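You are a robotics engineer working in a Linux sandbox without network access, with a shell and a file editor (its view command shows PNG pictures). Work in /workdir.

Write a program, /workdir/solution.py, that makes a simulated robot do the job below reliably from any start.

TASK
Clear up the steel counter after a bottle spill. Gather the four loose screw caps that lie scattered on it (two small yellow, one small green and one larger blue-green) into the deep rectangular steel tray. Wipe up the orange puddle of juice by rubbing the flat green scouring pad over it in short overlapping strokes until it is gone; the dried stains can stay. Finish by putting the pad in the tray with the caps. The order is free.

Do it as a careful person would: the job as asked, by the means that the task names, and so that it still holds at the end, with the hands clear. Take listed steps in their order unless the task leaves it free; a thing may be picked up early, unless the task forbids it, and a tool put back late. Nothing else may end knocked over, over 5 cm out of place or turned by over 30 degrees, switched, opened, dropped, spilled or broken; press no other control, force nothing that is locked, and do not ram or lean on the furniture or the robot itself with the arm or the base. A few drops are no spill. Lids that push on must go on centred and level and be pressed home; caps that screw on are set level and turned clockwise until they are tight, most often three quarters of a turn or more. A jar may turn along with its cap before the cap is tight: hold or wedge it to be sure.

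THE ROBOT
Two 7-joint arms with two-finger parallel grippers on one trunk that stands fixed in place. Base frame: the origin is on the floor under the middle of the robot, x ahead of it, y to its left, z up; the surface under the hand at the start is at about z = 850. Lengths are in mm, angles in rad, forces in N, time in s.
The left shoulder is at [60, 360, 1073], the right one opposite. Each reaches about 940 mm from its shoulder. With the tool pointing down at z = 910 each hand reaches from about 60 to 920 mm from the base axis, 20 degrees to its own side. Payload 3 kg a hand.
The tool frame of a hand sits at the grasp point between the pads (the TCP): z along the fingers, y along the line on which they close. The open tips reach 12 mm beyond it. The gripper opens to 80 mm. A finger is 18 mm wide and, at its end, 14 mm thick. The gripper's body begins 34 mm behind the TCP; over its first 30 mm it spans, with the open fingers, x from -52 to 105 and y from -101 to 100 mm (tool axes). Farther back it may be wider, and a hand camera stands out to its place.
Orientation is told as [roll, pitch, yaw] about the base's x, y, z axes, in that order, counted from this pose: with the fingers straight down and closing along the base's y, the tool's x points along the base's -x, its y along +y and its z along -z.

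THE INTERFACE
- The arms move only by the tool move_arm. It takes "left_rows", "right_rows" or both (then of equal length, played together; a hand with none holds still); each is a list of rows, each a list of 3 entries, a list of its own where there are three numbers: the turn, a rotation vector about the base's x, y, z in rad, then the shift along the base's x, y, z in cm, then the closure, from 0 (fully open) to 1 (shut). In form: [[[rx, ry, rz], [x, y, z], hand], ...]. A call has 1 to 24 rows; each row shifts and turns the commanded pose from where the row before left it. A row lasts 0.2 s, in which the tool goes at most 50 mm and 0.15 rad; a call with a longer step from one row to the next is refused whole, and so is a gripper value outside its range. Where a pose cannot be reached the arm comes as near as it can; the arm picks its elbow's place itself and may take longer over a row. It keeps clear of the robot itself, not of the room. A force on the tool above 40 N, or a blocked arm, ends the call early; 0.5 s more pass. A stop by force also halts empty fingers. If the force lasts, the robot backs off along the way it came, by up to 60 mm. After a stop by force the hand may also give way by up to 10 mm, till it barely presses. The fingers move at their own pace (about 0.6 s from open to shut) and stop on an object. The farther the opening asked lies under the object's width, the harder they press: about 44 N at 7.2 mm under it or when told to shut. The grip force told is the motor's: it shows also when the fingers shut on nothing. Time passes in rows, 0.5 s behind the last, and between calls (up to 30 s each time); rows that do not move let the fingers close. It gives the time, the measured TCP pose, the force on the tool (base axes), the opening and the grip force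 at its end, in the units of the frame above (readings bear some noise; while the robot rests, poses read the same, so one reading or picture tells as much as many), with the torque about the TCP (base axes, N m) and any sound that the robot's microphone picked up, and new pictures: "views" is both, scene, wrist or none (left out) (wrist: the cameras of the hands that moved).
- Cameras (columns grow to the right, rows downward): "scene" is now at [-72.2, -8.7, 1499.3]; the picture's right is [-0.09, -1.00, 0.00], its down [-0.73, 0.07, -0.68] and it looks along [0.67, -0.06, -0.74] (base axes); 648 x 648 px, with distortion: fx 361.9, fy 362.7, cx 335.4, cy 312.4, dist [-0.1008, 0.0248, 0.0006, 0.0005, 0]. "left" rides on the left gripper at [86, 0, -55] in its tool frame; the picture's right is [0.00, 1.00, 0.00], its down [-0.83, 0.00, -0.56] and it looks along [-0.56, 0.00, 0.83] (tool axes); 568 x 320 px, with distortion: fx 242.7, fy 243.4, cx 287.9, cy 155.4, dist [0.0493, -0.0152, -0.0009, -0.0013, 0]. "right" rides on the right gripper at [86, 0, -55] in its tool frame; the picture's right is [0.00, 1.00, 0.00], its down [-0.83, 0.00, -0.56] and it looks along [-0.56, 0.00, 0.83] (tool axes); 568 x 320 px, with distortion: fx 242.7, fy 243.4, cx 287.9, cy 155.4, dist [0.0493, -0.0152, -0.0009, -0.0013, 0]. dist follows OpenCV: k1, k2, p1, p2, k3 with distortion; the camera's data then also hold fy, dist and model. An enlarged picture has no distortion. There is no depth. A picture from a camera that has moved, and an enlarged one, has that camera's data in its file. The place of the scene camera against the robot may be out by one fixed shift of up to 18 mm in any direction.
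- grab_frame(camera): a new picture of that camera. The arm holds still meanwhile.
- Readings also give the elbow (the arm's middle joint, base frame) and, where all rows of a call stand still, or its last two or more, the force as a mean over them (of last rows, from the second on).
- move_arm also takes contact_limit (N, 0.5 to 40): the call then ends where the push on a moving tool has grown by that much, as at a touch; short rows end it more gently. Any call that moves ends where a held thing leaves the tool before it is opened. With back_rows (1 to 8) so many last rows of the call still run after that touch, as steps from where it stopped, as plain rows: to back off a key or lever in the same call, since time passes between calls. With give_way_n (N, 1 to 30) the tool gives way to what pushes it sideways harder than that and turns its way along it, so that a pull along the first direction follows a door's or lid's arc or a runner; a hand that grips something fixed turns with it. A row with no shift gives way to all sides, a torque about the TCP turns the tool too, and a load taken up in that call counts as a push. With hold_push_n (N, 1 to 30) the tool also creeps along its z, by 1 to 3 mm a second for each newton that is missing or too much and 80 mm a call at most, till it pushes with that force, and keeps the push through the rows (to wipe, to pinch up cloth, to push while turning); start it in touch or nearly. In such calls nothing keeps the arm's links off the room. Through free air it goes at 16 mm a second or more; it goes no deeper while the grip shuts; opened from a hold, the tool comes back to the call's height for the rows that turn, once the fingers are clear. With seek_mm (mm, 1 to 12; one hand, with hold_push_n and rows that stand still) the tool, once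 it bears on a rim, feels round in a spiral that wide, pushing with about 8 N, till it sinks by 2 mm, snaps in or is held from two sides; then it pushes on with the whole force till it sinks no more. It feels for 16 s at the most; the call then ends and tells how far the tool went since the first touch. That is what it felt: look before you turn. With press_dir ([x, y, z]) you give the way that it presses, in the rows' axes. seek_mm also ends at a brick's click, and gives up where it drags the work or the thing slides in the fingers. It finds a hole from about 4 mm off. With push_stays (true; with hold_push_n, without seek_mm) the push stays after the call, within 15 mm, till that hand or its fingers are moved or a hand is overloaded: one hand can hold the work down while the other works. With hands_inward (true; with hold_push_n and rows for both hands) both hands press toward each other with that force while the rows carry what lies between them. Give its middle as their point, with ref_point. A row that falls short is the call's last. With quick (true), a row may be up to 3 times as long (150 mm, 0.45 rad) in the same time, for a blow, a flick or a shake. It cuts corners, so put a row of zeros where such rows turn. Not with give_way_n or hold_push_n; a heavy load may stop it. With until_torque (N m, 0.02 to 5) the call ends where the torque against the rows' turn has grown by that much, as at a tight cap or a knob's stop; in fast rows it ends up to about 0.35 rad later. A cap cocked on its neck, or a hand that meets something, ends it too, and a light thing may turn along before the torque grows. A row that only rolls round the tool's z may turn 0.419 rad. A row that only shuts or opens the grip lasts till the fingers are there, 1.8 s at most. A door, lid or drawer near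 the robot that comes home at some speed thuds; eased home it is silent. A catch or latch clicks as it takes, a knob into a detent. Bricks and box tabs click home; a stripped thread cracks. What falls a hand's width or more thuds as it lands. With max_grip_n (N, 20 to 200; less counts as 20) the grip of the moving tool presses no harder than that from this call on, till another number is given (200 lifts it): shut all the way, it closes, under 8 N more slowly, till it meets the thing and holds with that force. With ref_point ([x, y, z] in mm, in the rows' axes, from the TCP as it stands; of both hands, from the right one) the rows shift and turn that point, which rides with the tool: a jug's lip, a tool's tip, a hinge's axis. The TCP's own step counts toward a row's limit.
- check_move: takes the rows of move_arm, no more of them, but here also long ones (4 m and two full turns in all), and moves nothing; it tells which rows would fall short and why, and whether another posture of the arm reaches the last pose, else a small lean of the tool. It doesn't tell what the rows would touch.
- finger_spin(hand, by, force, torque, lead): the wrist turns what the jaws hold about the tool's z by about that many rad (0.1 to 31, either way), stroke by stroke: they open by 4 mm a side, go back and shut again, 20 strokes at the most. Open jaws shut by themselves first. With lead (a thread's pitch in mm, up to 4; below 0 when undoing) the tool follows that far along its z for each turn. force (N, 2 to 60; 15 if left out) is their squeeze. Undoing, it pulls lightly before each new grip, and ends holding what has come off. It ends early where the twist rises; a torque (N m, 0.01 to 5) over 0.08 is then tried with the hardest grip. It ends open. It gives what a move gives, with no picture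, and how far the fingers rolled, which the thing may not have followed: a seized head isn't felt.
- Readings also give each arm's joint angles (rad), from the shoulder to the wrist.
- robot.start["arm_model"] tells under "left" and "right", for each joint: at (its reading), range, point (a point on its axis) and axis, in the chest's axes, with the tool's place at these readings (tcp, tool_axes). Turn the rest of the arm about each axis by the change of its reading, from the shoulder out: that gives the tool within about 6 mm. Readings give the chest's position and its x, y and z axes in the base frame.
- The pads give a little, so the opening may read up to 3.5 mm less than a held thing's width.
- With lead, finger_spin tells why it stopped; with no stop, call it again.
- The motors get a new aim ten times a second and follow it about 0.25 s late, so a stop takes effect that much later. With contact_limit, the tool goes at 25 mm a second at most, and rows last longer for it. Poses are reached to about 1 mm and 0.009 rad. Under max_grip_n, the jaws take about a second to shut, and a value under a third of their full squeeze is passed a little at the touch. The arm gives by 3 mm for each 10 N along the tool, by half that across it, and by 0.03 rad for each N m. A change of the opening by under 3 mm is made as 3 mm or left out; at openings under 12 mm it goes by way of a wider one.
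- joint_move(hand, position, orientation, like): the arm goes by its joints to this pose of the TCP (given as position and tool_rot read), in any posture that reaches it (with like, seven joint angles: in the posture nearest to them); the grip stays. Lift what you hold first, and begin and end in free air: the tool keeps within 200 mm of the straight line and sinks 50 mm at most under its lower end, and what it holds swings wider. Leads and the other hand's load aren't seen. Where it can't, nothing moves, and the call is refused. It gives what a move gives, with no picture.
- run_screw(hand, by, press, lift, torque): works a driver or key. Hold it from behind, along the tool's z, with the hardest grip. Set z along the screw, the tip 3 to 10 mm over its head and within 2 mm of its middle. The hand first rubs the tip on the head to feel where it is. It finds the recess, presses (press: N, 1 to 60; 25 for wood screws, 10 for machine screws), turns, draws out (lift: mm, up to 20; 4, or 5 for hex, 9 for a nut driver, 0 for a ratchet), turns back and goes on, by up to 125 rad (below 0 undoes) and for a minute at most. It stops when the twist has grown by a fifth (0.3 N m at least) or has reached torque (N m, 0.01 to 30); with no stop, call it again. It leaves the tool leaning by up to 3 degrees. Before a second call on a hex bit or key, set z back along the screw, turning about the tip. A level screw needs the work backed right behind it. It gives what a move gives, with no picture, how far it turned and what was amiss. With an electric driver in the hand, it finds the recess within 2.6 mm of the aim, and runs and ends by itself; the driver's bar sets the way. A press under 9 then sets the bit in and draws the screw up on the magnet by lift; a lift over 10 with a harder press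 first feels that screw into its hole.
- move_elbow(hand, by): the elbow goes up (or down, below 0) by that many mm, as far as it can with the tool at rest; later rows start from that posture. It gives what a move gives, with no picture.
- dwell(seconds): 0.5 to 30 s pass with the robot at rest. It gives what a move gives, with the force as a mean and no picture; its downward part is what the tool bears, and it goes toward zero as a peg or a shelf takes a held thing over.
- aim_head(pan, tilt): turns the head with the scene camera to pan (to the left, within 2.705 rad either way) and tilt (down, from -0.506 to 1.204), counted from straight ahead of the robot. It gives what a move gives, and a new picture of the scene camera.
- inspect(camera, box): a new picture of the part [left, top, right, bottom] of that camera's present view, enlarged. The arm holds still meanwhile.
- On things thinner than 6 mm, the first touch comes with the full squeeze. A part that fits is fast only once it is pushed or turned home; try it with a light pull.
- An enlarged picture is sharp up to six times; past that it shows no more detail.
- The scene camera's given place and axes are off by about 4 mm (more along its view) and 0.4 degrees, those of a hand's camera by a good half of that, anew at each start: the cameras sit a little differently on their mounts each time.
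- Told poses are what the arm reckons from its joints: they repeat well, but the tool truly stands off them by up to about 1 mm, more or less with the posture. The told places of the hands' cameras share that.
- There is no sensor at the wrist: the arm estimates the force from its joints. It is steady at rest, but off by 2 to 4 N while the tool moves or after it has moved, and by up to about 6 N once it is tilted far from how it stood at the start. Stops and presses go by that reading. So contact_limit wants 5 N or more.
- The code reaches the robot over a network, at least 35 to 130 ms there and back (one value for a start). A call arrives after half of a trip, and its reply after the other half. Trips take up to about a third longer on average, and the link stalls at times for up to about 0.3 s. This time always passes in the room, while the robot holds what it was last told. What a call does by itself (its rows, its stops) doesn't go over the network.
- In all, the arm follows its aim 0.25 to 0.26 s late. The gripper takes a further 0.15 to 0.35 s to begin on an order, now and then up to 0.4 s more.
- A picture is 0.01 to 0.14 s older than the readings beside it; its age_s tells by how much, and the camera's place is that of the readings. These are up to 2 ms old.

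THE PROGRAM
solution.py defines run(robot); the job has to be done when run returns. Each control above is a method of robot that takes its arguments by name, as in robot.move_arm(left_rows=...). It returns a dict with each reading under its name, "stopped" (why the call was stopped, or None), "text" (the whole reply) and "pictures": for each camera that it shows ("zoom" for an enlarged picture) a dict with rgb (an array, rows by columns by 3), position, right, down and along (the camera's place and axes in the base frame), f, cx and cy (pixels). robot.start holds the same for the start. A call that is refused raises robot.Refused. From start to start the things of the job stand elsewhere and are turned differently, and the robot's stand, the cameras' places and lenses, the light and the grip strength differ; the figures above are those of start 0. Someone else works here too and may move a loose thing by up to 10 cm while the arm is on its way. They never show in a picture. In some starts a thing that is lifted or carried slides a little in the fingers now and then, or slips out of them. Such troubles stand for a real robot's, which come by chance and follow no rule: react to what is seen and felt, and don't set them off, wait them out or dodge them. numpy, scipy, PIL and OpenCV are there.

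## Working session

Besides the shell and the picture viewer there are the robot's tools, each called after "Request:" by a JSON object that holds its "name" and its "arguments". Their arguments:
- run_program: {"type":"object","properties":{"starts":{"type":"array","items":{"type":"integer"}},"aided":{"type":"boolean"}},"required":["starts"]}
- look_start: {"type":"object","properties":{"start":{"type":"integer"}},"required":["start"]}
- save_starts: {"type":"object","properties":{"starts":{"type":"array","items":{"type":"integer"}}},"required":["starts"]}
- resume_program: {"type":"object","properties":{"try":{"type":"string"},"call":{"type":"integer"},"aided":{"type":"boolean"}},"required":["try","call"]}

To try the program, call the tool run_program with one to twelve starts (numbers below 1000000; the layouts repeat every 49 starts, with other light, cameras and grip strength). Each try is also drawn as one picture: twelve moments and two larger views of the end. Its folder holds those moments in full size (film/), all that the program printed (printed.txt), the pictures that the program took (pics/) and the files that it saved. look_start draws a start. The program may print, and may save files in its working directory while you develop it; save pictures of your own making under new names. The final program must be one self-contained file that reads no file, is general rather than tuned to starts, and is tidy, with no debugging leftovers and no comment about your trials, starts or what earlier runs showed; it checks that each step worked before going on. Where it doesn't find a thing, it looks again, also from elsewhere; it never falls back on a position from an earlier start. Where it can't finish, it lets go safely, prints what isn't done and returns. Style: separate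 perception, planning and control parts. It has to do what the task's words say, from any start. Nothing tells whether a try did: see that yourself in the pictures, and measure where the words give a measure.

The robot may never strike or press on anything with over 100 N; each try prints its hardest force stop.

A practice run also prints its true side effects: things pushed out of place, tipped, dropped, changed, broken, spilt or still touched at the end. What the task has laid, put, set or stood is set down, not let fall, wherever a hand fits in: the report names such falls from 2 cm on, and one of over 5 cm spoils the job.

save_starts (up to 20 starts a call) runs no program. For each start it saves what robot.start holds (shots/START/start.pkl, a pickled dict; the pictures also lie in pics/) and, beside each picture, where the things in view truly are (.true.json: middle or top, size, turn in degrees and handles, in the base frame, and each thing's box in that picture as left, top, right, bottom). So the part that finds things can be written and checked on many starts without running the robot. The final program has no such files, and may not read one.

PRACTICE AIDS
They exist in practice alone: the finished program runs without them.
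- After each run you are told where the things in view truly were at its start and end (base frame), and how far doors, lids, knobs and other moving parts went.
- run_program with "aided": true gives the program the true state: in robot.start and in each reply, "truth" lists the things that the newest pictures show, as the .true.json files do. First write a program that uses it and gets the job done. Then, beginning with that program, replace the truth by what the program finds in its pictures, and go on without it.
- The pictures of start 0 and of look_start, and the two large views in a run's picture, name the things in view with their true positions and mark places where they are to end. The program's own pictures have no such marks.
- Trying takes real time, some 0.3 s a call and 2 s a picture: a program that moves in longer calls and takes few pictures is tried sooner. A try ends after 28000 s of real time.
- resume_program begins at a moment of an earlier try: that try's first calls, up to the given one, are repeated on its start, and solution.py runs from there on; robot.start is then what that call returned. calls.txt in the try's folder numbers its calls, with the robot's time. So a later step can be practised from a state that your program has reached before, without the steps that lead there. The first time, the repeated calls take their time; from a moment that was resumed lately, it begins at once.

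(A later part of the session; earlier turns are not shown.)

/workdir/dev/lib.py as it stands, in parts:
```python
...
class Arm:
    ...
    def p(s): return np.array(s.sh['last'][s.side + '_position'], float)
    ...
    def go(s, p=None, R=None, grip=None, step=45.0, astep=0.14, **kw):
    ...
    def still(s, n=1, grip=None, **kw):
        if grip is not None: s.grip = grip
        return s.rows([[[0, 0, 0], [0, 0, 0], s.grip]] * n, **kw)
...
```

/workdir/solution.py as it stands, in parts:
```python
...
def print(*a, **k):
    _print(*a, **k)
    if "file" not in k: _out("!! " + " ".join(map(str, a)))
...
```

```bash
cd /workdir; sed -n 275,375p src/p3_control.py; cat dev/lib.py; cat dev/devlog.py; sed -n 55,75p runs/030_start925554/calls.txt | cut -c1-250
```

```text
        if self.tray is None:
            self.spot_tray()
        self.raise_hands()
        sides = [self.rig.view(arm.side) for arm in self.rig.arms]
        scene = self.spot_tray()
        above = self.look_into_tray()
        tray = find_tray(above, self.tray)
        if tray:
            scene.position += self.rig.correct_scene(tray.xy - self.tray.xy)
            self.note_tray(tray)
        views = sides + [scene, above]
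        self.note_caps(sort_caps([above], self.tray)[0], sort_caps(views, self.tray)[1])
        self.pad = max(filter(None, map(find_pad, views)), key=lambda pad: pad.fit, default=None)
        for view in sides + [scene]:
            self.note_puddle(find_puddle(view))
        self.surveyed = True
        log("survey", self.tray, "stored", self.stored, "loose", self.loose, self.pad, self.puddle and self.puddle.xy, self.rig.scene_shift)

    def follow_tray(self):
        """Check the tray with the scene camera; tells whether it has been moved."""
        moved = find_moved_tray(self.rig.view("scene"), self.tray)
        if moved:
            log("TRAY MOVED", moved)
            self.note_tray(moved)
        return moved is not None

    def note_tray(self, tray):
        """The caps in the tray go along with it."""
        if self.tray:
            tray = replace(tray, yaw=self.tray.yaw + wrap(tray.yaw - self.tray.yaw, math.pi))
            self.stored = [replace(cap, xy=tray.to_base(self.tray.to_local(cap.xy)))
                           for cap in self.stored]
        self.tray = tray

    def note_caps(self, in_tray, loose):
        """A cap that was set in the tray counts as there, unless two cameras see it outside."""
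        stored = []
        for kind in CAP_KINDS:
            inside = max(of_kind(in_tray, kind), of_kind(self.stored, kind), key=len)
            outside = sum(cap.sightings > 1 for cap in of_kind(loose, kind))
            stored += inside[:max(kind.count - outside, 0)]
        self.stored, self.loose = stored, loose

    def note_puddle(self, puddle):
        """Keep the newest sight of the puddle that shows about all of it."""
        known = self.puddle
        if puddle and (known is None or (distance(puddle.xy, known.xy) < 60
                                         and puddle.area > 0.85 * known.area)):
            self.puddle = puddle

    def lacking(self, kind):
        return kind.count - len(of_kind(self.stored, kind))

    @property
    def pad_stored(self):
        return bool(self.pad and self.tray and self.tray.holds(self.pad.xy))

    # Moving about.

    def way_up(self, pose, z=TRAVEL_Z):
        """The pose at height z by which a hand leaves pose, or comes to it."""
        return pose.at_z(z) if self.tray.holds(pose.position[:2]) else pose.backed_to(z)

    def legs_to(self, arm, pose, travel_z=TRAVEL_Z):
        """Up over the tray's rim if the hand is lower than that, then straight to pose."""
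        if arm.pose.position[2] < travel_z - 15:
            return [(self.way_up(arm.pose, travel_z), STEADY), (pose, FAST)]
        return [(pose, FAST)]

    def make_way(self, worker, work_xy):
        """Take the other arm clear of where the worker is, and of where it is going."""
        other = next(arm for arm in self.rig.arms if arm is not worker)
        waiting = plan_waiting(self.tray, other.reach, [worker.pose.position, work_xy])
        if abs(other.pose.position[1] - worker.pose.position[1]) < HANDS_APART / 2:
            other.move([(other.pose.at_z(other.pose.position[2] + 60), STEADY)])
        if distance(other.pose.position, waiting.position) > 60:
            other.move(self.legs_to(other, waiting))

    def choose_arm(self, xy, plan, for_tray):
        """The arm for a thing at xy, and its plan.

        For a thing that goes to the tray an arm that reaches there comes first; after that,
        the one on the thing's side of the tray.
        """
        def rank(arm):
            falls_short = for_tray and not reaches_tray(self.tray, arm.reach)
            return falls_short, arm.reach.outward * (self.tray.xy[1] - xy[1])

        for arm in sorted(self.rig.arms, key=rank):
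            pose = arm.load is None and plan(arm.reach)
            if pose:
                self.make_way(arm, xy)
                return arm, pose
        raise StepFailed("neither hand can take the thing where it lies")

    def lay_in_tray(self, arm, plan, travel_z):
        """Carry the load over the tray and lower it until it rests there."""
        self.make_way(arm, self.tray.xy)
        for _ in range(3):
            rest = plan()
            if rest is None:
import math
import numpy as np
import cv2
from scipy.spatial.transform import Rotation as Rot
R0 = np.diag([-1.0, 1.0, -1.0])
def tool_R(yaw=0.0, pitch=0.0, roll=0.0):
    return Rot.from_euler('xyz', [roll, pitch, yaw]).as_matrix() @ R0
class Arm:
    def __init__(s, robot, side, shared):
        s.robot, s.side, s.sh, s.grip = robot, side, shared, 0.0
    @property
    def p(s): return np.array(s.sh['last'][s.side + '_position'], float)
    @property
    def R(s):
        r, p, y = s.sh['last'][s.side + '_tool_rot']; return tool_R(y, p, r)
    @property
    def F(s): return np.array(s.sh['last'][s.side + '_contact_force'], float)
    @property
    def w(s): return s.sh['last'][s.side + '_gripper_width']
    def rows(s, rows, **kw):
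        r = s.robot.move_arm(**{s.side + '_rows': rows}, **kw)
        s.sh['last'] = r
        print(f"t={r['clock']:.1f} {s.side} p={s.p} rot={r[s.side+'_tool_rot']} F={s.F} M={r[s.side+'_moment']} w={s.w} g={r[s.side+'_grip_force']} stop={r['stopped']}")
        return r
    def go(s, p=None, R=None, grip=None, step=45.0, astep=0.14, **kw):
        p = s.p if p is None else np.array(p, float)
        R = s.R if R is None else R
        if grip is not None: s.grip = grip
        d = p - s.p; rv = Rot.from_matrix(R @ s.R.T).as_rotvec()
        n = max(1, math.ceil(np.linalg.norm(d) / step), math.ceil(np.linalg.norm(rv) / astep))
        row = [(rv / n).tolist(), (d / n / 10).tolist(), s.grip]
        while n > 0:
            k = min(n, 24); n -= k
            kk = dict(kw)
            if n: kk.pop('views', None)
            r = s.rows([row] * k, **kk)
            if r['stopped']: break
        return r
    def still(s, n=1, grip=None, **kw):
        if grip is not None: s.grip = grip
        return s.rows([[[0, 0, 0], [0, 0, 0], s.grip]] * n, **kw)
def project(pic, P):
    P = np.atleast_2d(np.array(P, float)) - pic['position']
    z = P @ pic['along']; x = P @ pic['right'] / z; y = P @ pic['down'] / z
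    if pic.get('dist') is not None:
        k1, k2, p1, p2, k3 = pic['dist']; r2 = x * x + y * y
        g = 1 + k1 * r2 + k2 * r2 ** 2 + k3 * r2 ** 3
        x, y = x * g + 2 * p1 * x * y + p2 * (r2 + 2 * x * x), y * g + p1 * (r2 + 2 * y * y) + 2 * p2 * x * y
    return np.stack([pic['cx'] + pic['f'] * x, pic['cy'] + pic.get('fy', pic['f']) * y], 1)
def zoom_at(robot, pic, P, half, cam='scene'):
    u, v = project(pic, P)[0]
    H, W = pic['rgb'].shape[:2]
    u = min(max(u, half), W - half); v = min(max(v, half), H - half)
    return robot.inspect(camera=cam, box=[int(u - half), int(v - half), int(u + half), int(v + half)])
def truth(r, name):
    t = r['truth']
    if isinstance(t, dict):
        out = []
        for v in t.values():
            if isinstance(v, list): out += v
            elif isinstance(v, dict): out += v.get('things', [])
        t = out
    return [x for x in t if x['name'] == name]


# ---- development logging
import time as _time
_T0 = _time.time()
np.set_printoptions(precision=1, suppress=True)
def _fmt(x):
    if isinstance(x, Cap): return f"{x.kind.colour}{x.xy}{x.fit:.2f}x{x.sightings}"
    if isinstance(x, Tray): return f"Tray{x.xy}{math.degrees(x.yaw):.1f}"
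    if isinstance(x, Pad): return f"Pad{x.xy}{math.degrees(x.yaw):.1f}/{x.fit:.2f}"
    if isinstance(x, Pose): return f"Pose{x.position}y{math.degrees(x.yaw):.0f}l{math.degrees(x.lean):.0f}"
    if isinstance(x, list): return "[" + " ".join(_fmt(y) for y in x) + "]"
    if isinstance(x, float): return f"{x:.2f}"
    return str(x)
_LOG = None
def _out(text):
    global _LOG
    if _LOG is None: _LOG = open("log.txt", "w")
    print(text, file=_LOG, flush=True)
def log(*a): _out("  # " + " ".join(_fmt(x) for x in a))
def log_move(rig, arm, reply, options):
    o = ",".join(f"{k[:4]}{v}" for k, v in options.items())
    _out(f"[{_time.time()-_T0:.0f}] t={reply['clock']:.1f} {arm.side[0]} {_fmt(arm.pose)} F={arm.reading('contact_force')} w={arm.opening} g={arm.reading('grip_force')} {o} {(reply['stopped'] or '')[:130]}")
    if reply.get("truth") and reply.get("pictures"):
        _out("      T " + " ".join(f"{t['name'][:5]}{[round(v) for v in t['centre']]}" + (f"tilt{t['tilt']}" if t.get('tilt') else "") + (f"y{t['yaw']:.0f}" if t['name']=='steel pan' else "") for t in reply["truth"]
              if t["name"] in ("steel pan", "scouring pad") or (t["name"] == "lid" and t["size"][0] < 60)))
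_print = print
def print(*a, **k):
    _print(*a, **k)
    if "file" not in k: _out("!! " + " ".join(map(str, a)))
def dev_survey_only():
    def go(self):
        self.survey()
    Job.run = go
def dev_caps_only():
    def go(self):
        self.persist(self.gather_caps); self.persist(self.survey); print(self.undone()[:-2])
    Job.run = go
def dev_pad_only():
    def go(self):
        self.persist(self.use_pad); self.persist(self.final_check); print(self.undone())
    Job.run = go
55 160.1 s move_arm
56 161.1 s move_arm
57 162.4 s move_arm
58 164.2 s move_arm
59 164.3 s inspect
60 168.1 s move_arm
61 175.2 s move_arm
62 177.0 s move_arm
63 179.0 s move_arm
64 180.8 s move_arm
65 182.2 s move_arm
66 183.9 s move_arm
67 186.8 s move_arm
68 189.7 s move_arm
69 192.9 s move_arm
70 195.8 s move_arm
71 198.9 s move_arm
72 199.0 s inspect
```

```bash
cd /workdir; cat src/p0_head.py src/p2_planning.py
```

```text
"""Clear a counter after a spill: caps into the tray, puddle wiped up, pad into the tray.

Lengths are in mm, angles in rad and forces in N, in the robot's base frame.
The file has four parts: geometry, perception, planning and control.
"""
import contextlib
import itertools
import math
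from dataclasses import dataclass, replace

import cv2
import numpy as np
from scipy.optimize import minimize
from scipy.spatial.transform import Rotation

COUNTER_Z = 850.0
WORK_AREA = ((200.0, 900.0), (-720.0, 480.0))

TRAY_HALF = np.array([162.5, 132.5])
TRAY_CORNER = 35.0
RIM_WIDTH = 15.0
RIM_Z = COUNTER_Z + 100.0
TRAY_FLOOR_Z = COUNTER_Z + 3.0
WALL_TAPER = 10.0

PAD_SIZE = np.array([146.0, 97.0])
PAD_THICKNESS = 9.0

FINGER_REACH = 12.0
FULL_OPENING = 80.0
FINGERS_DOWN = np.diag([-1.0, 1.0, -1.0])


@dataclass(frozen=True)
class CapKind:
    """free_skirt is how much of the cap's thin lower edge a grasp leaves untouched."""
    colour: str
    radius: float
    height: float
    free_skirt: float
    count: int


CAP_KINDS = (
    CapKind("yellow", 13.5, 11.0, 3.5, 2),
    CapKind("green", 13.5, 11.0, 3.5, 1),
    CapKind("teal", 24.0, 22.0, 8.0, 1),
)


# --------------------------------------------------------------------------- geometry

def turn2(angle):
    c, s = math.cos(angle), math.sin(angle)
    return np.array([[c, -s], [s, c]])


def at_height(xy, z):
    xy = np.asarray(xy, float)
    return np.concatenate([xy, np.full(xy.shape[:-1] + (1,), float(z))], axis=-1)


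def distance(a, b):
    return float(np.linalg.norm(np.asarray(a, float) - b))


def wrap(angle, period=2 * math.pi):
    return (angle + period / 2) % period - period / 2


def box_points(xs, ys, zs):
    return np.stack(np.meshgrid(xs, ys, zs, indexing="ij"), -1).reshape(-1, 3).astype(float)


def in_work_area(xy):
    return all(low < value < high for value, (low, high) in zip(xy, WORK_AREA))


def tool_axes(yaw, lean):
    """Fingers down, turned by yaw, then leant towards the hand camera's side."""
    c, s = math.cos(lean), math.sin(lean)
    turn = np.eye(3)
    turn[:2, :2] = turn2(yaw)
    return turn @ np.array([[c, 0.0, -s], [0.0, 1.0, 0.0], [s, 0.0, c]]) @ FINGERS_DOWN


@dataclass(frozen=True)
class Pose:
    position: np.ndarray
    yaw: float = 0.0
    lean: float = 0.0

    @property
    def axes(self):
        return tool_axes(self.yaw, self.lean)

    def to_base(self, tool_points):
        return self.position + np.asarray(tool_points, float) @ self.axes.T

    def backed_to(self, z):
        """The pose drawn back along the fingers until the TCP is at height z."""
        along = self.axes[:, 2]
        return replace(self, position=self.position + along * (z - self.position[2]) / along[2])

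    def at_z(self, z):
        return replace(self, position=at_height(self.position[:2], z))

    def shifted(self, xy):
        return replace(self, position=self.position + at_height(xy, 0.0))


@dataclass(frozen=True)
class Tray:
    xy: np.ndarray
    yaw: float

    def to_base(self, local):
        return self.xy + np.asarray(local, float) @ turn2(self.yaw).T

    def to_local(self, xy):
        return (np.asarray(xy, float) - self.xy) @ turn2(self.yaw)

    def outside_by(self, xy, inset=0.0):
        """Signed distance from the rim's outer edge, drawn in by inset; negative inside."""
        corner = max(TRAY_CORNER - inset, 20.0)
        q = np.abs(self.to_local(xy)) - (TRAY_HALF - inset - corner)
        return np.linalg.norm(np.maximum(q, 0), axis=-1) + np.minimum(q.max(-1), 0) - corner

    def holds(self, xy):
        return bool(self.outside_by(xy, RIM_WIDTH + WALL_TAPER) < 0)

    def shift_from(self, other):
        """How far the rim lies from the other tray's rim, at the most."""
        swing = abs(wrap(self.yaw - other.yaw, math.pi)) * TRAY_HALF[0]
        return distance(self.xy, other.xy) + swing


@dataclass(frozen=True)
class Cap:
    kind: CapKind
    xy: np.ndarray
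    fit: float = 1.0
    sightings: int = 1

    def same_as(self, other):
        return self.kind == other.kind and distance(self.xy, other.xy) < 1.7 * self.kind.radius


def of_kind(caps, kind):
    return [cap for cap in caps if cap.kind == kind]


@dataclass(frozen=True)
class Pad:
    xy: np.ndarray
    yaw: float
    fit: float = 1.0


@dataclass(frozen=True)
class Puddle:
    outline: np.ndarray
    xy: np.ndarray
    area: float


# --------------------------------------------------------------------------- planning

TRAVEL_Z = RIM_Z + 45.0
PAD_TRAVEL_Z = RIM_Z + 60.0
LOOK_Z = RIM_Z + 100.0
PAD_HOVER_Z = COUNTER_Z + 52.0
WRIST_LENGTH = 207.0
MAX_STRETCH = 708.0
EASY_STRETCH = 670.0
HANDS_APART = 300.0
CAP_GAP = 13.0
CAP_ROOM = 28.0           # from a cap's middle to the rim, for the hand to fit
RELAY_ROOM = 140.0        # the same for a hand that is turned any way
MAX_TRAY_SHIFT = 38.0
PINCH_OPENING = 72.0
STROKE_LENGTH = 60.0
STROKE_SPACING = 7.0

HAND_EDGES = box_points([-52, 105], [-101, 101], np.linspace(-34, -124, 10))
HAND_BODY = np.concatenate([
    box_points([-52, 105], np.linspace(-101, 101, 13), np.linspace(-34, -124, 10)),
    box_points(np.linspace(-52, 105, 9), [-101, 101], np.linspace(-34, -124, 10)),
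])


def finger_tips(opening):
    ys = opening / 2 + np.array([0.0, 7.0, 14.0])
    return box_points([-9, 0, 9], np.concatenate([ys, -ys]), [FINGER_REACH])


def nearest_gap(points, others):
    if len(others) == 0:
        return math.inf
    return float(np.linalg.norm(points[:, None, :2] - np.asarray(others)[None], axis=-1).min())


def room_beside(pose, tray):
    """The gap between the hand's body and the outside of the tray."""
    body = pose.to_base(HAND_BODY)
    sideways = tray.outside_by(body[:, :2]) + RIM_WIDTH * (body[:, 2] < RIM_Z - 12)
    above = body[:, 2] - RIM_Z
    return float(np.where(above > 0, np.hypot(np.maximum(sideways, 0), above), sideways).min())


def room_within(pose, tray, shifts=(0.0, 0.0)):
    """The gap between the hand's body and the tray's walls, for each shift of the pose."""
    body = pose.to_base(HAND_EDGES)
    body = body[body[:, 2] < RIM_Z + 15]
    taper = WALL_TAPER * np.clip((RIM_Z - body[:, 2]) / (RIM_Z - COUNTER_Z), 0, 1)
    places = body[:, :2] + np.asarray(shifts)[..., None, :]
    return (-tray.outside_by(places, RIM_WIDTH) - taper).min(-1)


@dataclass(frozen=True)
class Reach:
    """What one arm can reach with its fingers down; outward is +1 for the left, -1 the right."""
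    shoulder: np.ndarray
    outward: float

    @property
    def working_yaw(self):
        """The yaw that has the hand's camera on the outer side."""
        return -self.outward * math.pi / 2

    def stretch(self, pose):
        wrist = pose.to_base([0, 0, -WRIST_LENGTH]) - self.shoulder
        return math.hypot(np.linalg.norm(wrist[:2]) - 88.0, wrist[2])

    def yaws(self, xy, base, period):
        """Those of base + k * period that the last joint allows at xy."""
        dx, dy = xy - self.shoulder[:2]
        middle = math.atan2(dy, dx) - 0.8 * self.outward
        first = middle + wrap(base - middle, period)
        steps = math.ceil(math.pi / period)
        yaws = first + period * np.arange(-steps, steps + 1)
        return yaws[np.abs(yaws - middle) < 2.3]

    def effort(self, pose, from_yaw):
        """A cost for stretching, leaning and turning; infinite out of reach."""
        stretch = max(self.stretch(pose), self.stretch(pose.at_z(LOOK_Z)) - 10)
        if stretch > MAX_STRETCH:
            return math.inf
        return (0.5 * max(stretch - EASY_STRETCH, 0) + 35 * abs(pose.lean)
                + 3 * abs(pose.yaw - from_yaw))


def cheapest(options):
    cost, choice = min(options, key=lambda option: option[0], default=(math.inf, None))
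    return choice if cost < math.inf else None


def plan_look(tray, reach, viewpoint=0):
    """A pose from which the hand's camera sees the counter on its own side of the tray."""
    back, aside, yaw = ((110, 310, 0.35), (-40, 330, 0.9), (190, 400, 0.0))[viewpoint % 3]
    x = min(max(tray.xy[0] - back, 300.0), 600.0)
    position = np.array([x, tray.xy[1] + aside * reach.outward, COUNTER_Z + 330])
    return Pose(position, -yaw * reach.outward, -0.25)


def plan_look_into(tray, reach):
    """A pose from which the hand's camera sees the whole floor of the tray."""
    return Pose(at_height(tray.xy, COUNTER_Z + 260), reach.working_yaw, -0.3)


def plan_waiting(tray, reach, busy):
    """Where an idle hand waits: on its own side, and well away from the other hand's places."""
    pose = plan_look(tray, reach)
    further = max(reach.outward * (place[1] - pose.position[1]) + HANDS_APART for place in busy)
    return pose.shifted([0, reach.outward * max(further, 0)])


def plan_cap_grasp(cap, tray, clutter, reach, from_yaw):
    """A grasp that keeps the hand off the tray and the fingers off the cap's neighbours."""
    clutter = [xy for xy in clutter if distance(xy, cap.xy) > cap.kind.radius + 9]
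    tips = finger_tips(2 * (cap.kind.radius + CAP_GAP))
    options = []
    for lean, off_centre in itertools.product(np.radians([0, 7, 14, 20]), (0.0, 5.0)):
        for yaw in reach.yaws(cap.xy, tray.yaw, math.radians(10)):
            xy = cap.xy - off_centre * turn2(yaw)[:, 0]
            pose = Pose(at_height(xy, COUNTER_Z + FINGER_REACH + cap.kind.free_skirt), yaw, lean)
            room = room_beside(pose, tray)
            if room < 2:
                continue
            crowding = 10 - min(nearest_gap(pose.to_base(tips), clutter), 10)
            if lean > 0.2:
                under_camera = pose.to_base([[90, 0, -40]])
                crowding += 0.5 * (25 - min(nearest_gap(under_camera, clutter), 25))
            cost = (reach.effort(pose, from_yaw) + 2 * crowding + 2.2 * off_centre
                    - 1.3 * min(room, 9) - 1.3 * min(room, 16) - 0.2 * min(room, 35))
            options.append((cost, pose))
    return cheapest(options)


def plan_tray_shift(tray, first_xy, xy):
    """The shift that draws the tray off a cap at xy, and keeps it near its first place."""
    local = tray.to_local(xy)
    side = np.argmax(np.abs(local) - TRAY_HALF)
    away = -np.sign(local[side]) * turn2(tray.yaw)[:, side]
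    for length in np.arange(CAP_ROOM + 8 - tray.outside_by(xy), 3, -2.0):
        if distance(tray.xy + length * away, first_xy) < MAX_TRAY_SHIFT:
            return length * away
    return None


def plan_tray_push(tray, shift, reach):
    """Where the fingers touch the inside of the wall that leads when the tray is shifted."""
    heading = math.atan2(shift[1], shift[0])
    away = turn2(heading)[:, 0]
    to_wall = np.abs(away @ turn2(tray.yaw)) @ TRAY_HALF - RIM_WIDTH
    touch = at_height(tray.xy + (to_wall - 11) * away, RIM_Z - FINGER_REACH)
    poses = [Pose(touch, yaw) for yaw in reach.yaws(touch[:2], heading, math.pi)]
    return cheapest((reach.effort(pose.shifted(shift), reach.working_yaw), pose) for pose in poses)


def poses_in_tray(tray, reach, z):
    """Poses at height z in the tray that leave the hand some room, each with that room."""
    places = tray.to_base(box_points(np.arange(-85, 86, 5), np.arange(-60, 61, 5), [0])[:, :2])
    for yaw in reach.yaws(tray.xy, tray.yaw, math.pi / 2):
        for lean in np.radians([0, 6, 12]):
            rooms = room_within(Pose(at_height([0, 0], z), yaw, lean), tray, places)
            for xy, room in zip(places[rooms >= 10], rooms[rooms >= 10]):
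                yield Pose(at_height(xy, z), yaw, lean), float(room)


def reaches_tray(tray, reach):
    poses = poses_in_tray(tray, reach, TRAY_FLOOR_Z + FINGER_REACH)
    return any(reach.effort(pose, pose.yaw) < math.inf for pose, _ in poses)


def plan_relay(grasp, tray, far_xy, others):
    """A free place between far_xy and the tray, where one hand leaves a thing for the other."""
    options = []
    for xy in np.linspace(far_xy, tray.xy, 40):
        pose = replace(grasp, position=at_height(xy, COUNTER_Z + FINGER_REACH + 1))
        gap = nearest_gap(xy[None], others)
        if gap > 55 and room_beside(pose, tray) > 5:
            spare = tray.outside_by(xy) - RELAY_ROOM
            options.append((max(spare, -4 * spare) - 2 * min(gap, 100), pose))
    return cheapest(options) or grasp


def plan_cap_rest(kind, grasp, tray, stored, reach):
    """Where to set a cap down in the tray, clear of the caps that are there."""
    tips = finger_tips(2 * kind.radius + CAP_GAP)
    options = []
    for pose, room in poses_in_tray(tray, reach, TRAY_FLOOR_Z + FINGER_REACH):
        gaps = [min(distance(pose.position[:2], cap.xy) - kind.radius,
                    nearest_gap(pose.to_base(tips), [cap.xy])) - cap.kind.radius for cap in stored]
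        gap = min(gaps + [16.0])
        aside = np.minimum(np.abs(tray.to_local(pose.position[:2])), 50).sum()
        cost = (reach.effort(pose, grasp.yaw) - 4 * min(room, 14) - 0.2 * min(room, 20)
                - 0.7 * gap - 5 * min(gap - 6, 0) - 0.4 * aside + 10 * abs(pose.lean - grasp.lean))
        options.append((cost, pose))
    return cheapest(options)


def plan_pad_pinch(pad, tray, reach, from_yaw):
    """The fingers stand on the pad near its middle, and close across its short side if they can."""
    room_for = room_within if tray.holds(pad.xy) else room_beside
    options = []
    for (length, width), turn in ((PAD_SIZE, 0.0), (PAD_SIZE[::-1], math.pi / 2)):
        offsets = box_points(np.linspace(-1, 1, 9) * (length / 2 - 24),
                             np.linspace(-1, 1, 3) * (width / 2 - 40), [-0.3, 0, 0.3])
        for along, across, skew in offsets:
            xy = pad.xy + turn2(pad.yaw + turn) @ [along, across]
            awry = 0.6 * abs(along) + 1.5 * abs(across) + 50 * abs(skew) + 200 * turn
            for yaw in reach.yaws(xy, pad.yaw + turn + skew, math.pi):
                pose = Pose(at_height(xy, COUNTER_Z + PAD_THICKNESS + FINGER_REACH), yaw)
                room = room_for(pose, tray)
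                if room >= 5:
                    options.append((reach.effort(pose, from_yaw) + awry - min(room, 20), pose))
    return cheapest(options)


def plan_pad_carry(start, goal, tray):
    """The poses by which the pad goes to goal: low over the counter unless the tray is between."""
    steps = np.linspace(start.position, goal.position, 12)
    if all(room_beside(replace(goal, position=position), tray) > 2 for position in steps):
        return [goal]
    return [start.at_z(PAD_TRAVEL_Z), goal.at_z(PAD_TRAVEL_Z), goal]


def plan_strokes(points, yaw, tray):
    """A zigzag of short overlapping strokes, along the line of the jaws, that covers points."""
    axes = turn2(yaw + math.pi / 2)
    local = points @ axes
    middle = (local.min(0) + local.max(0)) / 2
    half = np.maximum(np.ptp(local, axis=0) / 2 + 3, [20.0, 12.0])
    length = min(2 * half[0], STROKE_LENGTH)
    count = math.ceil(2 * half[0] / STROKE_LENGTH - 0.3)
    bands = np.linspace(-1, 1, count) * (half[0] - length / 2) if count > 1 else [0.0]
    lanes = np.linspace(-half[1], half[1], math.ceil(2 * half[1] / STROKE_SPACING) + 1)
    path = []
    for number, band in enumerate(bands):
        for lane in lanes[::(-1) ** number]:
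            path.append((band + (-1) ** len(path) * length / 2, lane))
    poses = [Pose(at_height(xy, COUNTER_Z + FINGER_REACH + 4), yaw)
             for xy in (np.array(path) + middle) @ axes.T]
    return [pose for pose in poses if room_beside(pose, tray) > 5]


def plan_pad_aside(puddle, yaw, tray, reach):
    """Where to hold the pad so that the scene camera sees the wiped place."""
    options = []
    for rank, offset in enumerate(([150, -40], [150, 10], [110, 60], [110, -90])):
        pose = Pose(at_height(puddle.xy + offset, PAD_HOVER_Z), yaw)
        if room_beside(pose, tray) > 15:
            options.append((reach.effort(pose, yaw) + 20 * rank, pose))
    return cheapest(options) or Pose(at_height(puddle.xy, LOOK_Z), yaw)


def plan_pad_rest(tray, stored, reach, from_yaw):
    """Where to lay the pad in the tray: clear of the walls, and over as few caps as it can be."""
    corners = box_points([-1, 1], [-1, 1], [0]) * np.append(PAD_SIZE / 2, 0)
    options = []
    for pose, room in poses_in_tray(tray, reach, TRAY_FLOOR_Z + FINGER_REACH + 3):
        margin = -tray.outside_by(pose.to_base(corners)[:, :2], RIM_WIDTH + WALL_TAPER).max()
        if margin < 5:
            continue
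        cost = reach.effort(pose, from_yaw) - 3 * min(room, 18) - 0.5 * min(margin, 20)
        for cap in stored:
            local = (cap.xy - pose.position[:2]) @ turn2(pose.yaw)
            overlap = max((PAD_SIZE / 2 + cap.kind.radius - np.abs(local)).min(), 0)
            from_jaws = math.hypot(local[0], max(abs(local[1]) - FULL_OPENING / 2, 0))
            under_fingers = max(cap.kind.radius + 16 - from_jaws, 0)
            cost += cap.kind.height * (0.008 * overlap + 0.02 * under_fingers)
        options.append((cost, pose))
    return cheapest(options)
```

```bash
cd /workdir; cat src/p1_perception.py
```

```text
# ------------------------------------------------------------------------- perception

# Hue range in degrees and least saturation, after white balance.
COLOURS = {
    "yellow": (37.0, 63.0, 0.52),
    "green": (100.0, 150.0, 0.28),
    "teal": (162.0, 198.0, 0.33),
    "orange": (24.0, 36.0, 0.27),
}
# Glare makes a cap's top pale, but leaves it at least this chroma.
GLARE_CHROMA = {"yellow": 0.25, "green": 0.038, "teal": 0.05}
JUICE_HUE = 29.0
JUICE_TINT = 0.06


def colour_cast(picture, known=None):
    """The channels' gains on grey steel: what most of the picture shows, or what is near known."""
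    pixels = np.asarray(picture["rgb"], np.float32)[::3, ::3].reshape(-1, 3) / 255
    pixels = pixels[(pixels.max(1) > 0.08) & (pixels.max(1) < 0.9)]
    shares = pixels / pixels.mean(1, keepdims=True)
    if known is None:
        known = np.median(shares, 0) if len(shares) else np.ones(3, np.float32)
    grey = shares[np.ptp(shares / known, axis=1) < 0.25]
    return np.median(grey, 0) if len(grey) > 100 else known


class View:
    """One picture with its camera model; hidden lists point clouds that block the sight."""

    def __init__(self, picture, tint=None, hidden=()):
        self.position = np.array(picture["position"], float)
        self.axes = np.array([picture[key] for key in ("right", "down", "along")], float)
        self.focal = np.array([picture["f"], picture.get("fy", picture["f"])], float)
        self.centre = np.array([picture["cx"], picture["cy"]], float)
        self.dist = np.array(picture.get("dist", np.zeros(5)), float)
        gains = colour_cast(picture, tint)
        rgb = np.minimum(np.asarray(picture["rgb"], np.float32) / 255 / gains, 1 / gains.max())
        self.rgb = cv2.GaussianBlur(rgb, (0, 0), 0.7)
        self.hsv = cv2.cvtColor(self.rgb, cv2.COLOR_RGB2HSV)
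        self.log_grey = np.log(rgb.mean(2) + 0.05)
        self.clear = np.ones(rgb.shape[:2], np.uint8)
        for cloud in hidden:
            self._hide(cloud)

    def _hide(self, cloud):
        local = (cloud - self.position) @ self.axes.T
        local = local[local[:, 2] > 5.0]
        if len(local) >= 3:
            pixels = np.clip(self.centre + self.focal * local[:, :2] / local[:, 2:], -9e3, 9e3)
            cv2.fillConvexPoly(self.clear, cv2.convexHull(pixels.astype(np.int32)), 0)

    def project(self, points):
        """Pixels of base points; those far outside the lens's field land off the picture."""
        local = (np.asarray(points, float) - self.position) @ self.axes.T
        depth = np.maximum(local[..., 2], 1e-3)
        x, y = local[..., 0] / depth, local[..., 1] / depth
        r2 = x * x + y * y
        k1, k2, p1, p2, k3 = self.dist
        gain = 1 + r2 * (k1 + r2 * (k2 + r2 * k3))
        bent = np.stack([x * gain + 2 * p1 * x * y + p2 * (r2 + 2 * x * x),
                         y * gain + 2 * p2 * x * y + p1 * (r2 + 2 * y * y)], -1)
        return np.where((r2 < 3.0)[..., None], self.centre + self.focal * bent, -1e3)

    def cast(self, pixels, z):
        """The xy places where the pixels' rays meet the level plane at z."""
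        pixels = (np.asarray(pixels, float).reshape(-1, 1, 2) - self.centre) / self.focal
        rays = at_height(cv2.undistortPoints(pixels, np.eye(3), self.dist)[:, 0], 1.0) @ self.axes
        reach = (z - self.position[2]) / np.minimum(rays[:, 2:], -1e-3)
        return self.position[:2] + reach * rays[:, :2]

    def plan(self, image, centre, half, z, step):
        """The image as seen from above on the plane at z (rows: x), and where it is valid."""
        ticks = np.arange(-round(half / step), round(half / step) + 1) * step
        grid = np.stack(np.meshgrid(ticks, ticks, indexing="ij"), -1) + centre
        pixels = self.project(at_height(grid, z)).astype(np.float32)
        patch = cv2.remap(image.astype(np.float32), pixels, None, cv2.INTER_LINEAR,
                          borderMode=cv2.BORDER_REPLICATE)
        return patch, cv2.remap(self.clear, pixels, None, cv2.INTER_NEAREST), grid

    def shows(self, xy, half):
        """Whether the counter round xy lies in the picture, with no arm in front of it."""
        return bool(self.plan(self.clear, xy, half, COUNTER_Z, half / 4)[1].all())

    def mask(self, colour, with_glare=False):
        low, high, saturation = COLOURS[colour]
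        hue, sat, value = cv2.split(self.hsv)
        vivid = sat > saturation
        if with_glare:
            vivid |= (sat > 0.4 * saturation) & (sat * value > GLARE_CHROMA[colour])
        mask = (hue > low) & (hue < high) & vivid & (value > 0.06)
        return mask.astype(np.uint8) & self.clear

    def other_than(self, colour):
        """Where the picture has a distinct colour that is not this one."""
        low, high, _ = COLOURS[colour]
        hue, sat, _ = cv2.split(self.hsv)
        return ((hue < low) | (hue > high)) & (sat > 0.27)


@dataclass(frozen=True)
class Blob:
    mask: np.ndarray
    outline: np.ndarray
    area: float
    xy: np.ndarray


def find_blobs(view, mask, z):
    """The mask's connected patches, measured on the level plane at z."""
    mask = cv2.medianBlur(mask, 3)
    contours, _ = cv2.findContours(mask, cv2.RETR_EXTERNAL, cv2.CHAIN_APPROX_NONE)
    blobs = []
    for contour in contours:
        if cv2.contourArea(contour) < 12:
            continue
        outline = view.cast(contour, z).astype(np.float32)
        moments = cv2.moments(outline)
        if moments["m00"] < 1:
            continue
        xy = np.array([moments["m10"], moments["m01"]]) / moments["m00"]
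        if in_work_area(xy):
            filled = cv2.drawContours(np.zeros_like(mask), [contour], -1, 1, -1)
            blobs.append(Blob(filled, outline, moments["m00"], xy))
    return blobs


def fit_caps(view, blob, kind, count):
    """Fit so many round tops to a blob, by their edges that face away from the camera."""
    step, ring = 0.5, 4.0
    top_z, top_radius = COUNTER_Z + kind.height, kind.radius - 1.0
    chroma = view.rgb - view.rgb.mean(2, keepdims=True)
    colour = np.median(chroma[blob.mask > 0], 0)
    likeness = np.clip(chroma @ colour / (0.7 * colour @ colour), 0, 1)
    likeness[view.other_than(kind.colour)] = 0
    patch, valid, grid = view.plan(likeness, blob.xy, 2.2 * kind.radius + 8, top_z, step)
    size = round((kind.radius + ring) / step)
    offsets = (np.moveaxis(np.indices((2 * size + 1,) * 2), 0, -1) - size) * step
    radius = np.linalg.norm(offsets, axis=-1)
    towards = view.position[:2] - blob.xy
    far_side = offsets @ towards < 0.2 * radius * np.linalg.norm(towards)
    inside = (radius < top_radius) & (radius > top_radius - 2 * ring)
    outside = (radius > top_radius) & (radius < top_radius + ring) & far_side
    template = (inside / inside.sum() - outside / outside.sum()).astype(np.float32)
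    scores = cv2.filter2D(patch * valid, -1, template, borderType=cv2.BORDER_CONSTANT)
    peaks = scores >= cv2.dilate(scores, np.ones((9, 9), np.uint8))
    caps = []
    for _ in range(count):
        best = np.unravel_index((scores * peaks).argmax(), scores.shape)
        caps.append(Cap(kind, grid[best], float(scores[best] * peaks[best])))
        peaks &= np.linalg.norm(grid - grid[best], axis=-1) > 1.8 * kind.radius
    return caps


def find_caps(view):
    """Everything in the view that has a cap's colour, size and round top, best fit first."""
    found = []
    for kind, with_glare in itertools.product(CAP_KINDS, (False, True)):
        middle_z = COUNTER_Z + kind.height / 2
        for blob in find_blobs(view, view.mask(kind.colour, with_glare), middle_z):
            slant = distance(blob.xy, view.position[:2]) / (view.position[2] - middle_z)
            expected = kind.radius * (math.pi * kind.radius + 2 * kind.height * slant)
            share = blob.area / expected
            if 0.15 < share < 0.9 + kind.count:
                least_fit = 0.78 if share < 0.3 else 0.7 if with_glare else 0.35
                fitted = fit_caps(view, blob, kind, kind.count if share > 1.3 else 1)
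                found += [cap for cap in fitted if cap.fit > least_fit]
    caps = []
    for cap in sorted(found, key=lambda cap: -cap.fit):
        if not any(cap.same_as(other) for other in caps):
            caps.append(cap)
    return caps


def sort_caps(views, tray):
    """The caps in the tray and those outside it; mirror images in its walls are left out.

    A cap that several views show keeps the place that the first of them gives.
    """
    stored, loose = [], []
    for view in views:
        share = (RIM_Z - COUNTER_Z) / (view.position[2] - COUNTER_Z)
        for cap in find_caps(view):
            sight_at_rim = cap.xy + share * (view.position[:2] - cap.xy)
            through_opening = tray.outside_by(sight_at_rim) < 0
            if through_opening != (tray.outside_by(cap.xy, RIM_WIDTH) < 0):
                continue
            group = stored if through_opening else loose
            for index, other in enumerate(group):
                if cap.same_as(other):
                    group[index] = replace(other, sightings=other.sightings + 1)
                    break
            else:
                group.append(cap)
    return stored, loose


def colour_at_fingers(view, colour, pose, opening):
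    """Whether the hand's own camera shows that colour filling much of the open jaws."""
    lines = box_points([0], np.linspace(-1, 1, 41) * (opening / 2 - 2), [0, -8]).reshape(-1, 2, 3)
    pixels = view.project(pose.to_base(lines)).astype(np.float32)
    filled = cv2.remap(view.mask(colour, with_glare=True), pixels, None, cv2.INTER_NEAREST)
    return bool(filled.mean(0).max() > 0.35)


def coloured_spots(view, centre, half):
    """Places round centre where something coloured lies on the counter."""
    coloured = (view.hsv[..., 1] > 0.33) & (view.hsv[..., 2] > 0.1)
    patch, valid, grid = view.plan(coloured, centre, half, COUNTER_Z + 8, 4.0)
    return grid[(patch > 0.5) & (valid > 0)]


def find_pad(view):
    """The pad; its fit tells how well the green patch matches a whole pad lying flat."""
    blobs = find_blobs(view, view.mask("green"), COUNTER_Z + PAD_THICKNESS / 2)
    blobs = [blob for blob in blobs if 0.25 < blob.area / PAD_SIZE.prod() < 1.6]
    if not blobs:
        return None
    blob = max(blobs, key=lambda blob: blob.area)
    xy, size, degrees = cv2.minAreaRect(blob.outline)
    yaw = math.radians(degrees) + (math.pi / 2 if size[0] < size[1] else 0.0)
    size = np.sort(size)[::-1]
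    match = np.minimum(size / PAD_SIZE, PAD_SIZE / size).prod()
    return Pad(np.array(xy), yaw, float(match * blob.area / size.prod()))


def pad_lies_at(view, pad):
    """Whether the view shows the pad's green all over that place."""
    top_z = COUNTER_Z + PAD_THICKNESS
    green, valid, grid = view.plan(view.mask("green"), pad.xy, 90.0, top_z, 3.0)
    inside = (np.abs((grid - pad.xy) @ turn2(pad.yaw)) < PAD_SIZE / 2 - 8).all(-1) & (valid > 0)
    return bool(inside.any() and green[inside].mean() > 0.9)


def find_puddle(view):
    """The patch most like fresh juice: dried stains are redder and duller, wood is longer."""
    best, least = None, 1.0
    for blob in find_blobs(view, view.mask("orange"), COUNTER_Z):
        hue, sat, _ = np.median(view.hsv[blob.mask > 0], 0)
        width, length = sorted(cv2.minAreaRect(blob.outline)[1])
        unlike = abs(hue - JUICE_HUE) / 3.5
        if 800 < blob.area < 12000 and length < 1.8 * width and sat > 0.32 and unlike < least:
            best, least = Puddle(blob.outline[:, :2].astype(float), blob.xy, blob.area), unlike
    return best


def juice_left(view, puddle):
    """Places on and beside the puddle's patch that are still more orange than the bare steel."""
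    radius = np.linalg.norm(puddle.outline - puddle.xy, axis=1).max() + 15
    patch, valid, grid = view.plan(view.rgb, puddle.xy, radius + 30, COUNTER_Z, 1.0)
    red, green, blue = cv2.split(cv2.GaussianBlur(patch, (0, 0), 2.0))
    tint = (red - (green + blue) / 2) / ((red + green + blue) / 3 + 0.02)
    near = np.linalg.norm(grid - puddle.xy, axis=-1) < radius
    steel = tint[~near & (valid > 0)]
    if len(steel) == 0:
        return np.empty((0, 2))
    found = ((tint > np.median(steel) + JUICE_TINT) & near & (valid > 0)).astype(np.uint8)
    return grid[cv2.morphologyEx(found, cv2.MORPH_OPEN, np.ones((3, 3), np.uint8)) > 0]


def rim_outline(inset, spacing=6.0):
    """Points and outward normals round the rim, in the tray's own axes."""
    corner = TRAY_CORNER - inset
    core = TRAY_HALF - TRAY_CORNER
    points, normals = [], []
    signs = np.array([(1, 1), (-1, 1), (-1, -1), (1, -1)])
    for k in range(4):
        start, end = signs[k] * core, signs[(k + 1) % 4] * core
        for angle in (k + np.arange(0, 1, spacing / (corner * math.pi / 2))) * math.pi / 2:
            normals.append(turn2(angle)[:, 0])
            points.append(start + corner * normals[-1])
        for share in np.arange(0, 1, spacing / distance(start, end)):
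            normals.append(turn2((k + 1) * math.pi / 2)[:, 0])
            points.append(start + share * (end - start) + corner * normals[-1])
    return np.array(points), np.array(normals)


RIM_INNER, RIM_OUTER = rim_outline(RIM_WIDTH), rim_outline(0.0)


def edge_field(view, centre, half, step, blur):
    """Edges on the rim's plane: signed direction (2 channels), unsigned (2) and validity."""
    patch, valid, _ = view.plan(view.log_grey, centre, half, RIM_Z, step)
    valid = cv2.erode(valid, np.ones((round(3 * blur / step) * 2 + 1,) * 2, np.uint8))
    gx, gy = np.gradient(cv2.GaussianBlur(patch, (0, 0), blur / step), step)
    scale = valid / np.sqrt(gx * gx + gy * gy + 0.012 ** 2)
    gx, gy = gx * scale, gy * scale
    return np.stack([gx, gy, gx * gx - gy * gy, 2 * gx * gy, valid], -1).astype(np.float32)


def rim_template(yaw):
    """Rim points with their weights on the edge field: the rim is brighter than the inside."""
    points, weights = [], []
    for (places, normals), signed, unsigned in ((RIM_INNER, 1.0, 0.3), (RIM_OUTER, 0.0, 0.6)):
        nx, ny = (normals @ turn2(yaw).T).T
        points.append(places @ turn2(yaw).T)
        weights.append(np.stack([signed * nx, signed * ny, unsigned * (nx * nx - ny * ny),
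                                 unsigned * 2 * nx * ny], -1) / len(places))
    return np.concatenate(points), np.concatenate(weights)


def search_tray(view, centre, reach, yaws):
    """The best place of the rim on a coarse grid within reach of centre."""
    step = 3.0
    size = math.ceil(np.linalg.norm(TRAY_HALF) / step)
    span = round(reach / step)
    field = edge_field(view, centre, (size + span) * step, step, 3.0)[..., :4].copy()
    best, best_score = None, -np.inf
    for yaw in yaws:
        points, weights = rim_template(yaw)
        template = np.zeros((2 * size + 1, 2 * size + 1, 4), np.float32)
        np.add.at(template, tuple((np.round(points / step).astype(int) + size).T), weights)
        scores = cv2.matchTemplate(field, template, cv2.TM_CCORR)
        cell = np.unravel_index(scores.argmax(), scores.shape)
        if scores[cell] > best_score:
            best, best_score = Tray(centre + (np.array(cell) - span) * step, yaw), scores[cell]
    return best


def refine_tray(view, tray):
    """Refine the tray's pose; also gives the strength of the rim's edges and the share seen."""
    half = 235.0
    field = edge_field(view, tray.xy, half, 1.0, 2.0)

    def sample(change):
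        points, weights = rim_template(tray.yaw + change[2] / 150)
        cells = (points * (1 + change[3] / 400) + change[:2] + half).astype(np.float32)
        values = np.stack([cv2.remap(channel, cells[None, :, 1], cells[None, :, 0],
                                     cv2.INTER_LINEAR)[0] for channel in channels], -1)
        return (values[:, :4] * weights).sum(), values[:, 4].mean()

    channels = cv2.split(field)
    simplex = np.vstack([np.zeros(4), 3 * np.eye(4)])
    change = minimize(lambda c: 0.001 * c[3] ** 2 - sample(c)[0], simplex[0], method="Nelder-Mead",
                      options={"initial_simplex": simplex, "xatol": 0.2, "fatol": 1e-3}).x
    score, seen = sample(change)
    fitted = Tray(tray.xy + change[:2], tray.yaw + change[2] / 150)
    return fitted, float(score / max(seen, 0.05)), float(seen)


def find_tray(view, near=None):
    """The tray, looked for round its last pose or else everywhere; None if the rim is unclear."""
    if near is None:
        centre, reach = np.mean(WORK_AREA, axis=1), 420.0
        yaws = np.radians(np.arange(0, 180, 2.0))
    else:
        centre, reach = near.xy, 130.0
        yaws = near.yaw + np.radians(np.arange(-40, 41, 2.0))
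    tray, strength, seen = refine_tray(view, search_tray(view, centre, reach, yaws))
    log("tray fit", tray, round(strength, 2), round(seen, 2))
    return tray if strength > 0.6 and seen > 0.35 else None


def find_moved_tray(view, tray):
    """The tray's new pose, if the view shows its rim much better there than at the old one."""
    found = find_tray(view, tray)
    if found is None or found.shift_from(tray) < 15:
        return None
    _, strength, seen = refine_tray(view, found)
    nearby, old_strength, _ = refine_tray(view, tray)
    stayed = nearby.shift_from(tray) < 12 and old_strength > 0.75 * strength
    return None if stayed or strength * seen < 0.5 else found
```

```bash
cd /workdir; sed -n 368,412p src/p3_control.py; ls runs/030_start925554 runs/030_start925554/pics | tail -30; tail -30 runs/030_start925554/printed.txt
```

```text
        raise StepFailed("neither hand can take the thing where it lies")

    def lay_in_tray(self, arm, plan, travel_z):
        """Carry the load over the tray and lower it until it rests there."""
        self.make_way(arm, self.tray.xy)
        for _ in range(3):
            rest = plan()
            if rest is None:
                raise StepFailed("no place in the tray is within reach")
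            log("rest", rest, room_within(rest, self.tray), arm.reach.stretch(rest))
            arm.move(self.legs_to(arm, rest.at_z(travel_z), travel_z), views="both")
            arm.check_load()
            if self.follow_tray():
                continue
            short = arm.feel_to(rest)
            arm.check_load()
            if short < 40:
                return rest
            arm.move([(arm.pose.at_z(travel_z), STEADY)])
        raise StepFailed("the way into the tray is not clear")

    def lay_beside_tray(self, arm):
        """For a hand that does not reach the tray: lower its load where the other one gets it."""
        things = self.loose + [self.pad, None if self.wiped else self.puddle]
        others = [thing.xy for thing in things if thing]
        rest = plan_relay(arm.picked_at, self.tray, (self.puddle or arm.load).xy, others)
        log("relay", rest, float(self.tray.outside_by(rest.position[:2])))
        arm.move(self.legs_to(arm, self.way_up(rest, PAD_TRAVEL_Z), PAD_TRAVEL_Z))
        arm.feel_to(rest)
        arm.check_load()
        return rest

    def put_back(self, arm):
        """Set the load down where it was picked up, or else right where the hand is."""
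        try:
            above = self.way_up(arm.picked_at, PAD_TRAVEL_Z)
            arm.move(self.legs_to(arm, above, PAD_TRAVEL_Z))
            arm.feel_to(arm.picked_at)
        except StepFailed:
            if arm.holds_load:
                arm.feel_to(arm.pose.at_z(COUNTER_Z + FINGER_REACH + 2))
        if isinstance(arm.load, Cap) and arm.holds_load:
            self.leave_cap(arm)

    def let_go(self):
072_left.json
072_left.png
072_scene.json
072_scene.png
076_left.json
076_left.png
080_left.json
080_left.png
080_right.json
080_right.png
080_scene.json
080_scene.png
081_right.json
081_right.png
082_left.json
082_left.png
082_right.json
082_right.png
082_scene.json
082_scene.png
083_right.json
083_right.png
084_left.json
084_left.png
084_right.json
084_right.png
084_scene.json
084_scene.png
085_zoom.json
085_zoom.png
Looking again: the left hand does not hold its load.
The caps and the pad are in the tray, and the puddle is wiped up.
```

```bash
cd /workdir; cp solution.py dev/dev_far_backup.py; cat > dev/t_cling.py <<'E'

def run(robot):
    sh = {'last': robot.start}
    a = Arm(robot, 'left', sh)
    a.grip = 0.0
    p0 = a.p.copy()
    print('start', p0, a.w)
    robot.grab_frame(camera='left')
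    for dz in (20, 40, 60):
        a.go(p0 + [0, 0, dz], step=20, views='both')
    # back down, and spread
    a.go(p0, step=7, contact_limit=8, views='wrist')
    a.still(3, grip=0.0, hold_push_n=12, views='wrist')
    a.go(p0 + [0, 0, 60], step=20, views='both')
    a.go(p0, step=7, contact_limit=8, views='wrist')
    a.still(6, grip=1.0, hold_push_n=12, views='wrist')
    a.still(6, grip=0.0, hold_push_n=12, views='wrist')
    a.go(p0 + [0, 0, 60], step=20, views='both')
    a.go(p0 + [0, 0, 140], step=20, views='both')
E
cat dev/lib.py dev/t_cling.py > solution.py
```

```text
(no output)
```

Request:
{"name": "resume_program", "arguments": {"try": "030_start925554", "call": 62}}

```text
start 925554: the program ran to its end; ended at 198 s after 12 calls; force stops 0; side effects: scouring pad is still touched; picture: runs/035_start925554/film.png
truly, at the start (base frame, mm): lid middle [421.0, 80.0, 855.0], turned -90.0 degrees; steel pan middle [529.0, -165.0, 900.0], turned -103.0 degrees; lid middle [451.0, -400.0, 855.0], turned -90.0 degrees; lid middle [551.0, -410.0, 861.0], turned -90.0 degrees; lid middle [521.0, 90.0, 855.0], turned -90.0 degrees; scouring pad middle [700.0, 170.0, 855.0]; dinner plate middle [1000.0, 140.0, 1462.0], turned -113.0 degrees; teaspoon middle [831.0, 300.0, 857.0], turned -80.0 degrees; dinner plate middle [1000.0, 140.0, 1469.0], turned -69.0 degrees; dinner plate middle [1000.0, 140.0, 1475.0], turned -88.0 degrees; dinner plate middle [1000.0, 140.0, 1481.0], turned -115.0 degrees; clear tub lid middle [981.0, 290.0, 956.0], turned -87.0 degrees
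truly, at the end (base frame, mm): lid middle [522.0, -118.0, 859.0], turned 116.0 degrees; steel pan middle [529.0, -165.0, 900.0], turned -103.0 degrees; lid middle [480.0, -182.0, 859.0], turned 2.0 degrees; lid middle [593.0, -117.0, 865.0], turned 177.0 degrees; lid middle [508.0, -255.0, 859.0], turned -103.0 degrees; scouring pad middle [536.0, -190.0, 1014.0]; hand scoop middle [881.0, -170.0, 871.0], turned -85.0 degrees; nail brush middle [661.0, -550.0, 867.0], turned -102.0 degrees; fridge power switch middle [414.0, 90.0, 714.0], turned to 9.0 degrees (shut -9.0, open 9.0); used mug middle [911.0, -370.0, 897.0], turned 110.0 degrees
truly, parts that move: kitchen scale tare button slides from 0 (shut) to 2 (open) mm: -0 at the start, -0 to -0 on the way, -0 at the end; fridge power switch turns from -9 (shut) to 9 (open) degrees: 9 at the start, 9 to 9 on the way, 9 at the end; fridge thermostat dial turns from -60 (shut) to 60 (open) degrees: 0 at the start, 0 to 0 on the way, 0 at the end; first fridge door turns from 0 (shut) to 105 (open) degrees: 0 at the start, 0 to 0 on the way, 0 at the end
start [ 534.8 -190.2  873.8] 79.6
t=178.0 left p=[ 534.5 -189.7  893.1] rot=[-0.002, -0.004, -0.212] F=[0.1 0.5 1. ] M=[-0.2, -0.1, -0.16] w=79.6 g=0.0 stop=None
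t=179.0 left p=[ 535.2 -189.7  914.5] rot=[-0.004, -0.005, -0.212] F=[-0.1  1.  -0.8] M=[-0.32, 0.04, -0.22] w=79.6 g=0.1 stop=None
t=179.8 left p=[ 534.3 -190.3  933. ] rot=[-0.002, -0.004, -0.212] F=[ 0.8  0.  -1. ] M=[-0.25, 0.03, -0.26] w=79.6 g=0.0 stop=None
t=182.8 left p=[ 534.9 -190.2  874.9] rot=[-0.002, -0.005, -0.212] F=[ 0.1 -1.5  3.3] M=[0.11, -0.04, -0.17] w=79.6 g=0.1 stop=None
t=184.0 left p=[ 535.7 -190.9  871.5] rot=[0.0, -0.005, -0.21] F=[ 0.  -1.   8.6] M=[0.18, -0.07, -0.03] w=79.6 g=0.3 stop=None
t=185.3 left p=[ 534.4 -189.8  929.6] rot=[0.002, -0.005, -0.209] F=[ 1.9 -1.1 -1.5] M=[-0.05, 0.17, -0.28] w=79.6 g=0.0 stop=None
t=188.2 left p=[ 534.9 -189.6  874.9] rot=[0.002, -0.005, -0.209] F=[ 0.2 -0.8  2.6] M=[0.01, 0.04, -0.09] w=79.6 g=0.1 stop=None
t=192.4 left p=[ 536.1 -190.5  870.7] rot=[-0.003, -0.005, -0.208] F=[-0.1  1.1 11.8] M=[0.08, 0.12, -0.07] w=3.4 g=37.7 stop=None
t=195.0 left p=[ 533.8 -190.   866.3] rot=[0.0, -0.003, -0.209] F=[-2.5  1.2 13.1] M=[0.07, 0.29, 0.03] w=79.9 g=0.0 stop=None
t=196.4 left p=[ 535.2 -189.7  928.1] rot=[0.0, -0.005, -0.208] F=[ 1.8 -0.5 -0.3] M=[-0.13, 0.22, -0.25] w=79.9 g=0.0 stop=None
t=197.9 left p=[ 534.7 -190.2 1013.6] rot=[0.0, -0.003, -0.209] F=[-0.1 -0.3  2. ] M=[-0.09, 0.02, -0.2] w=79.9 g=0.1 stop=None
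```

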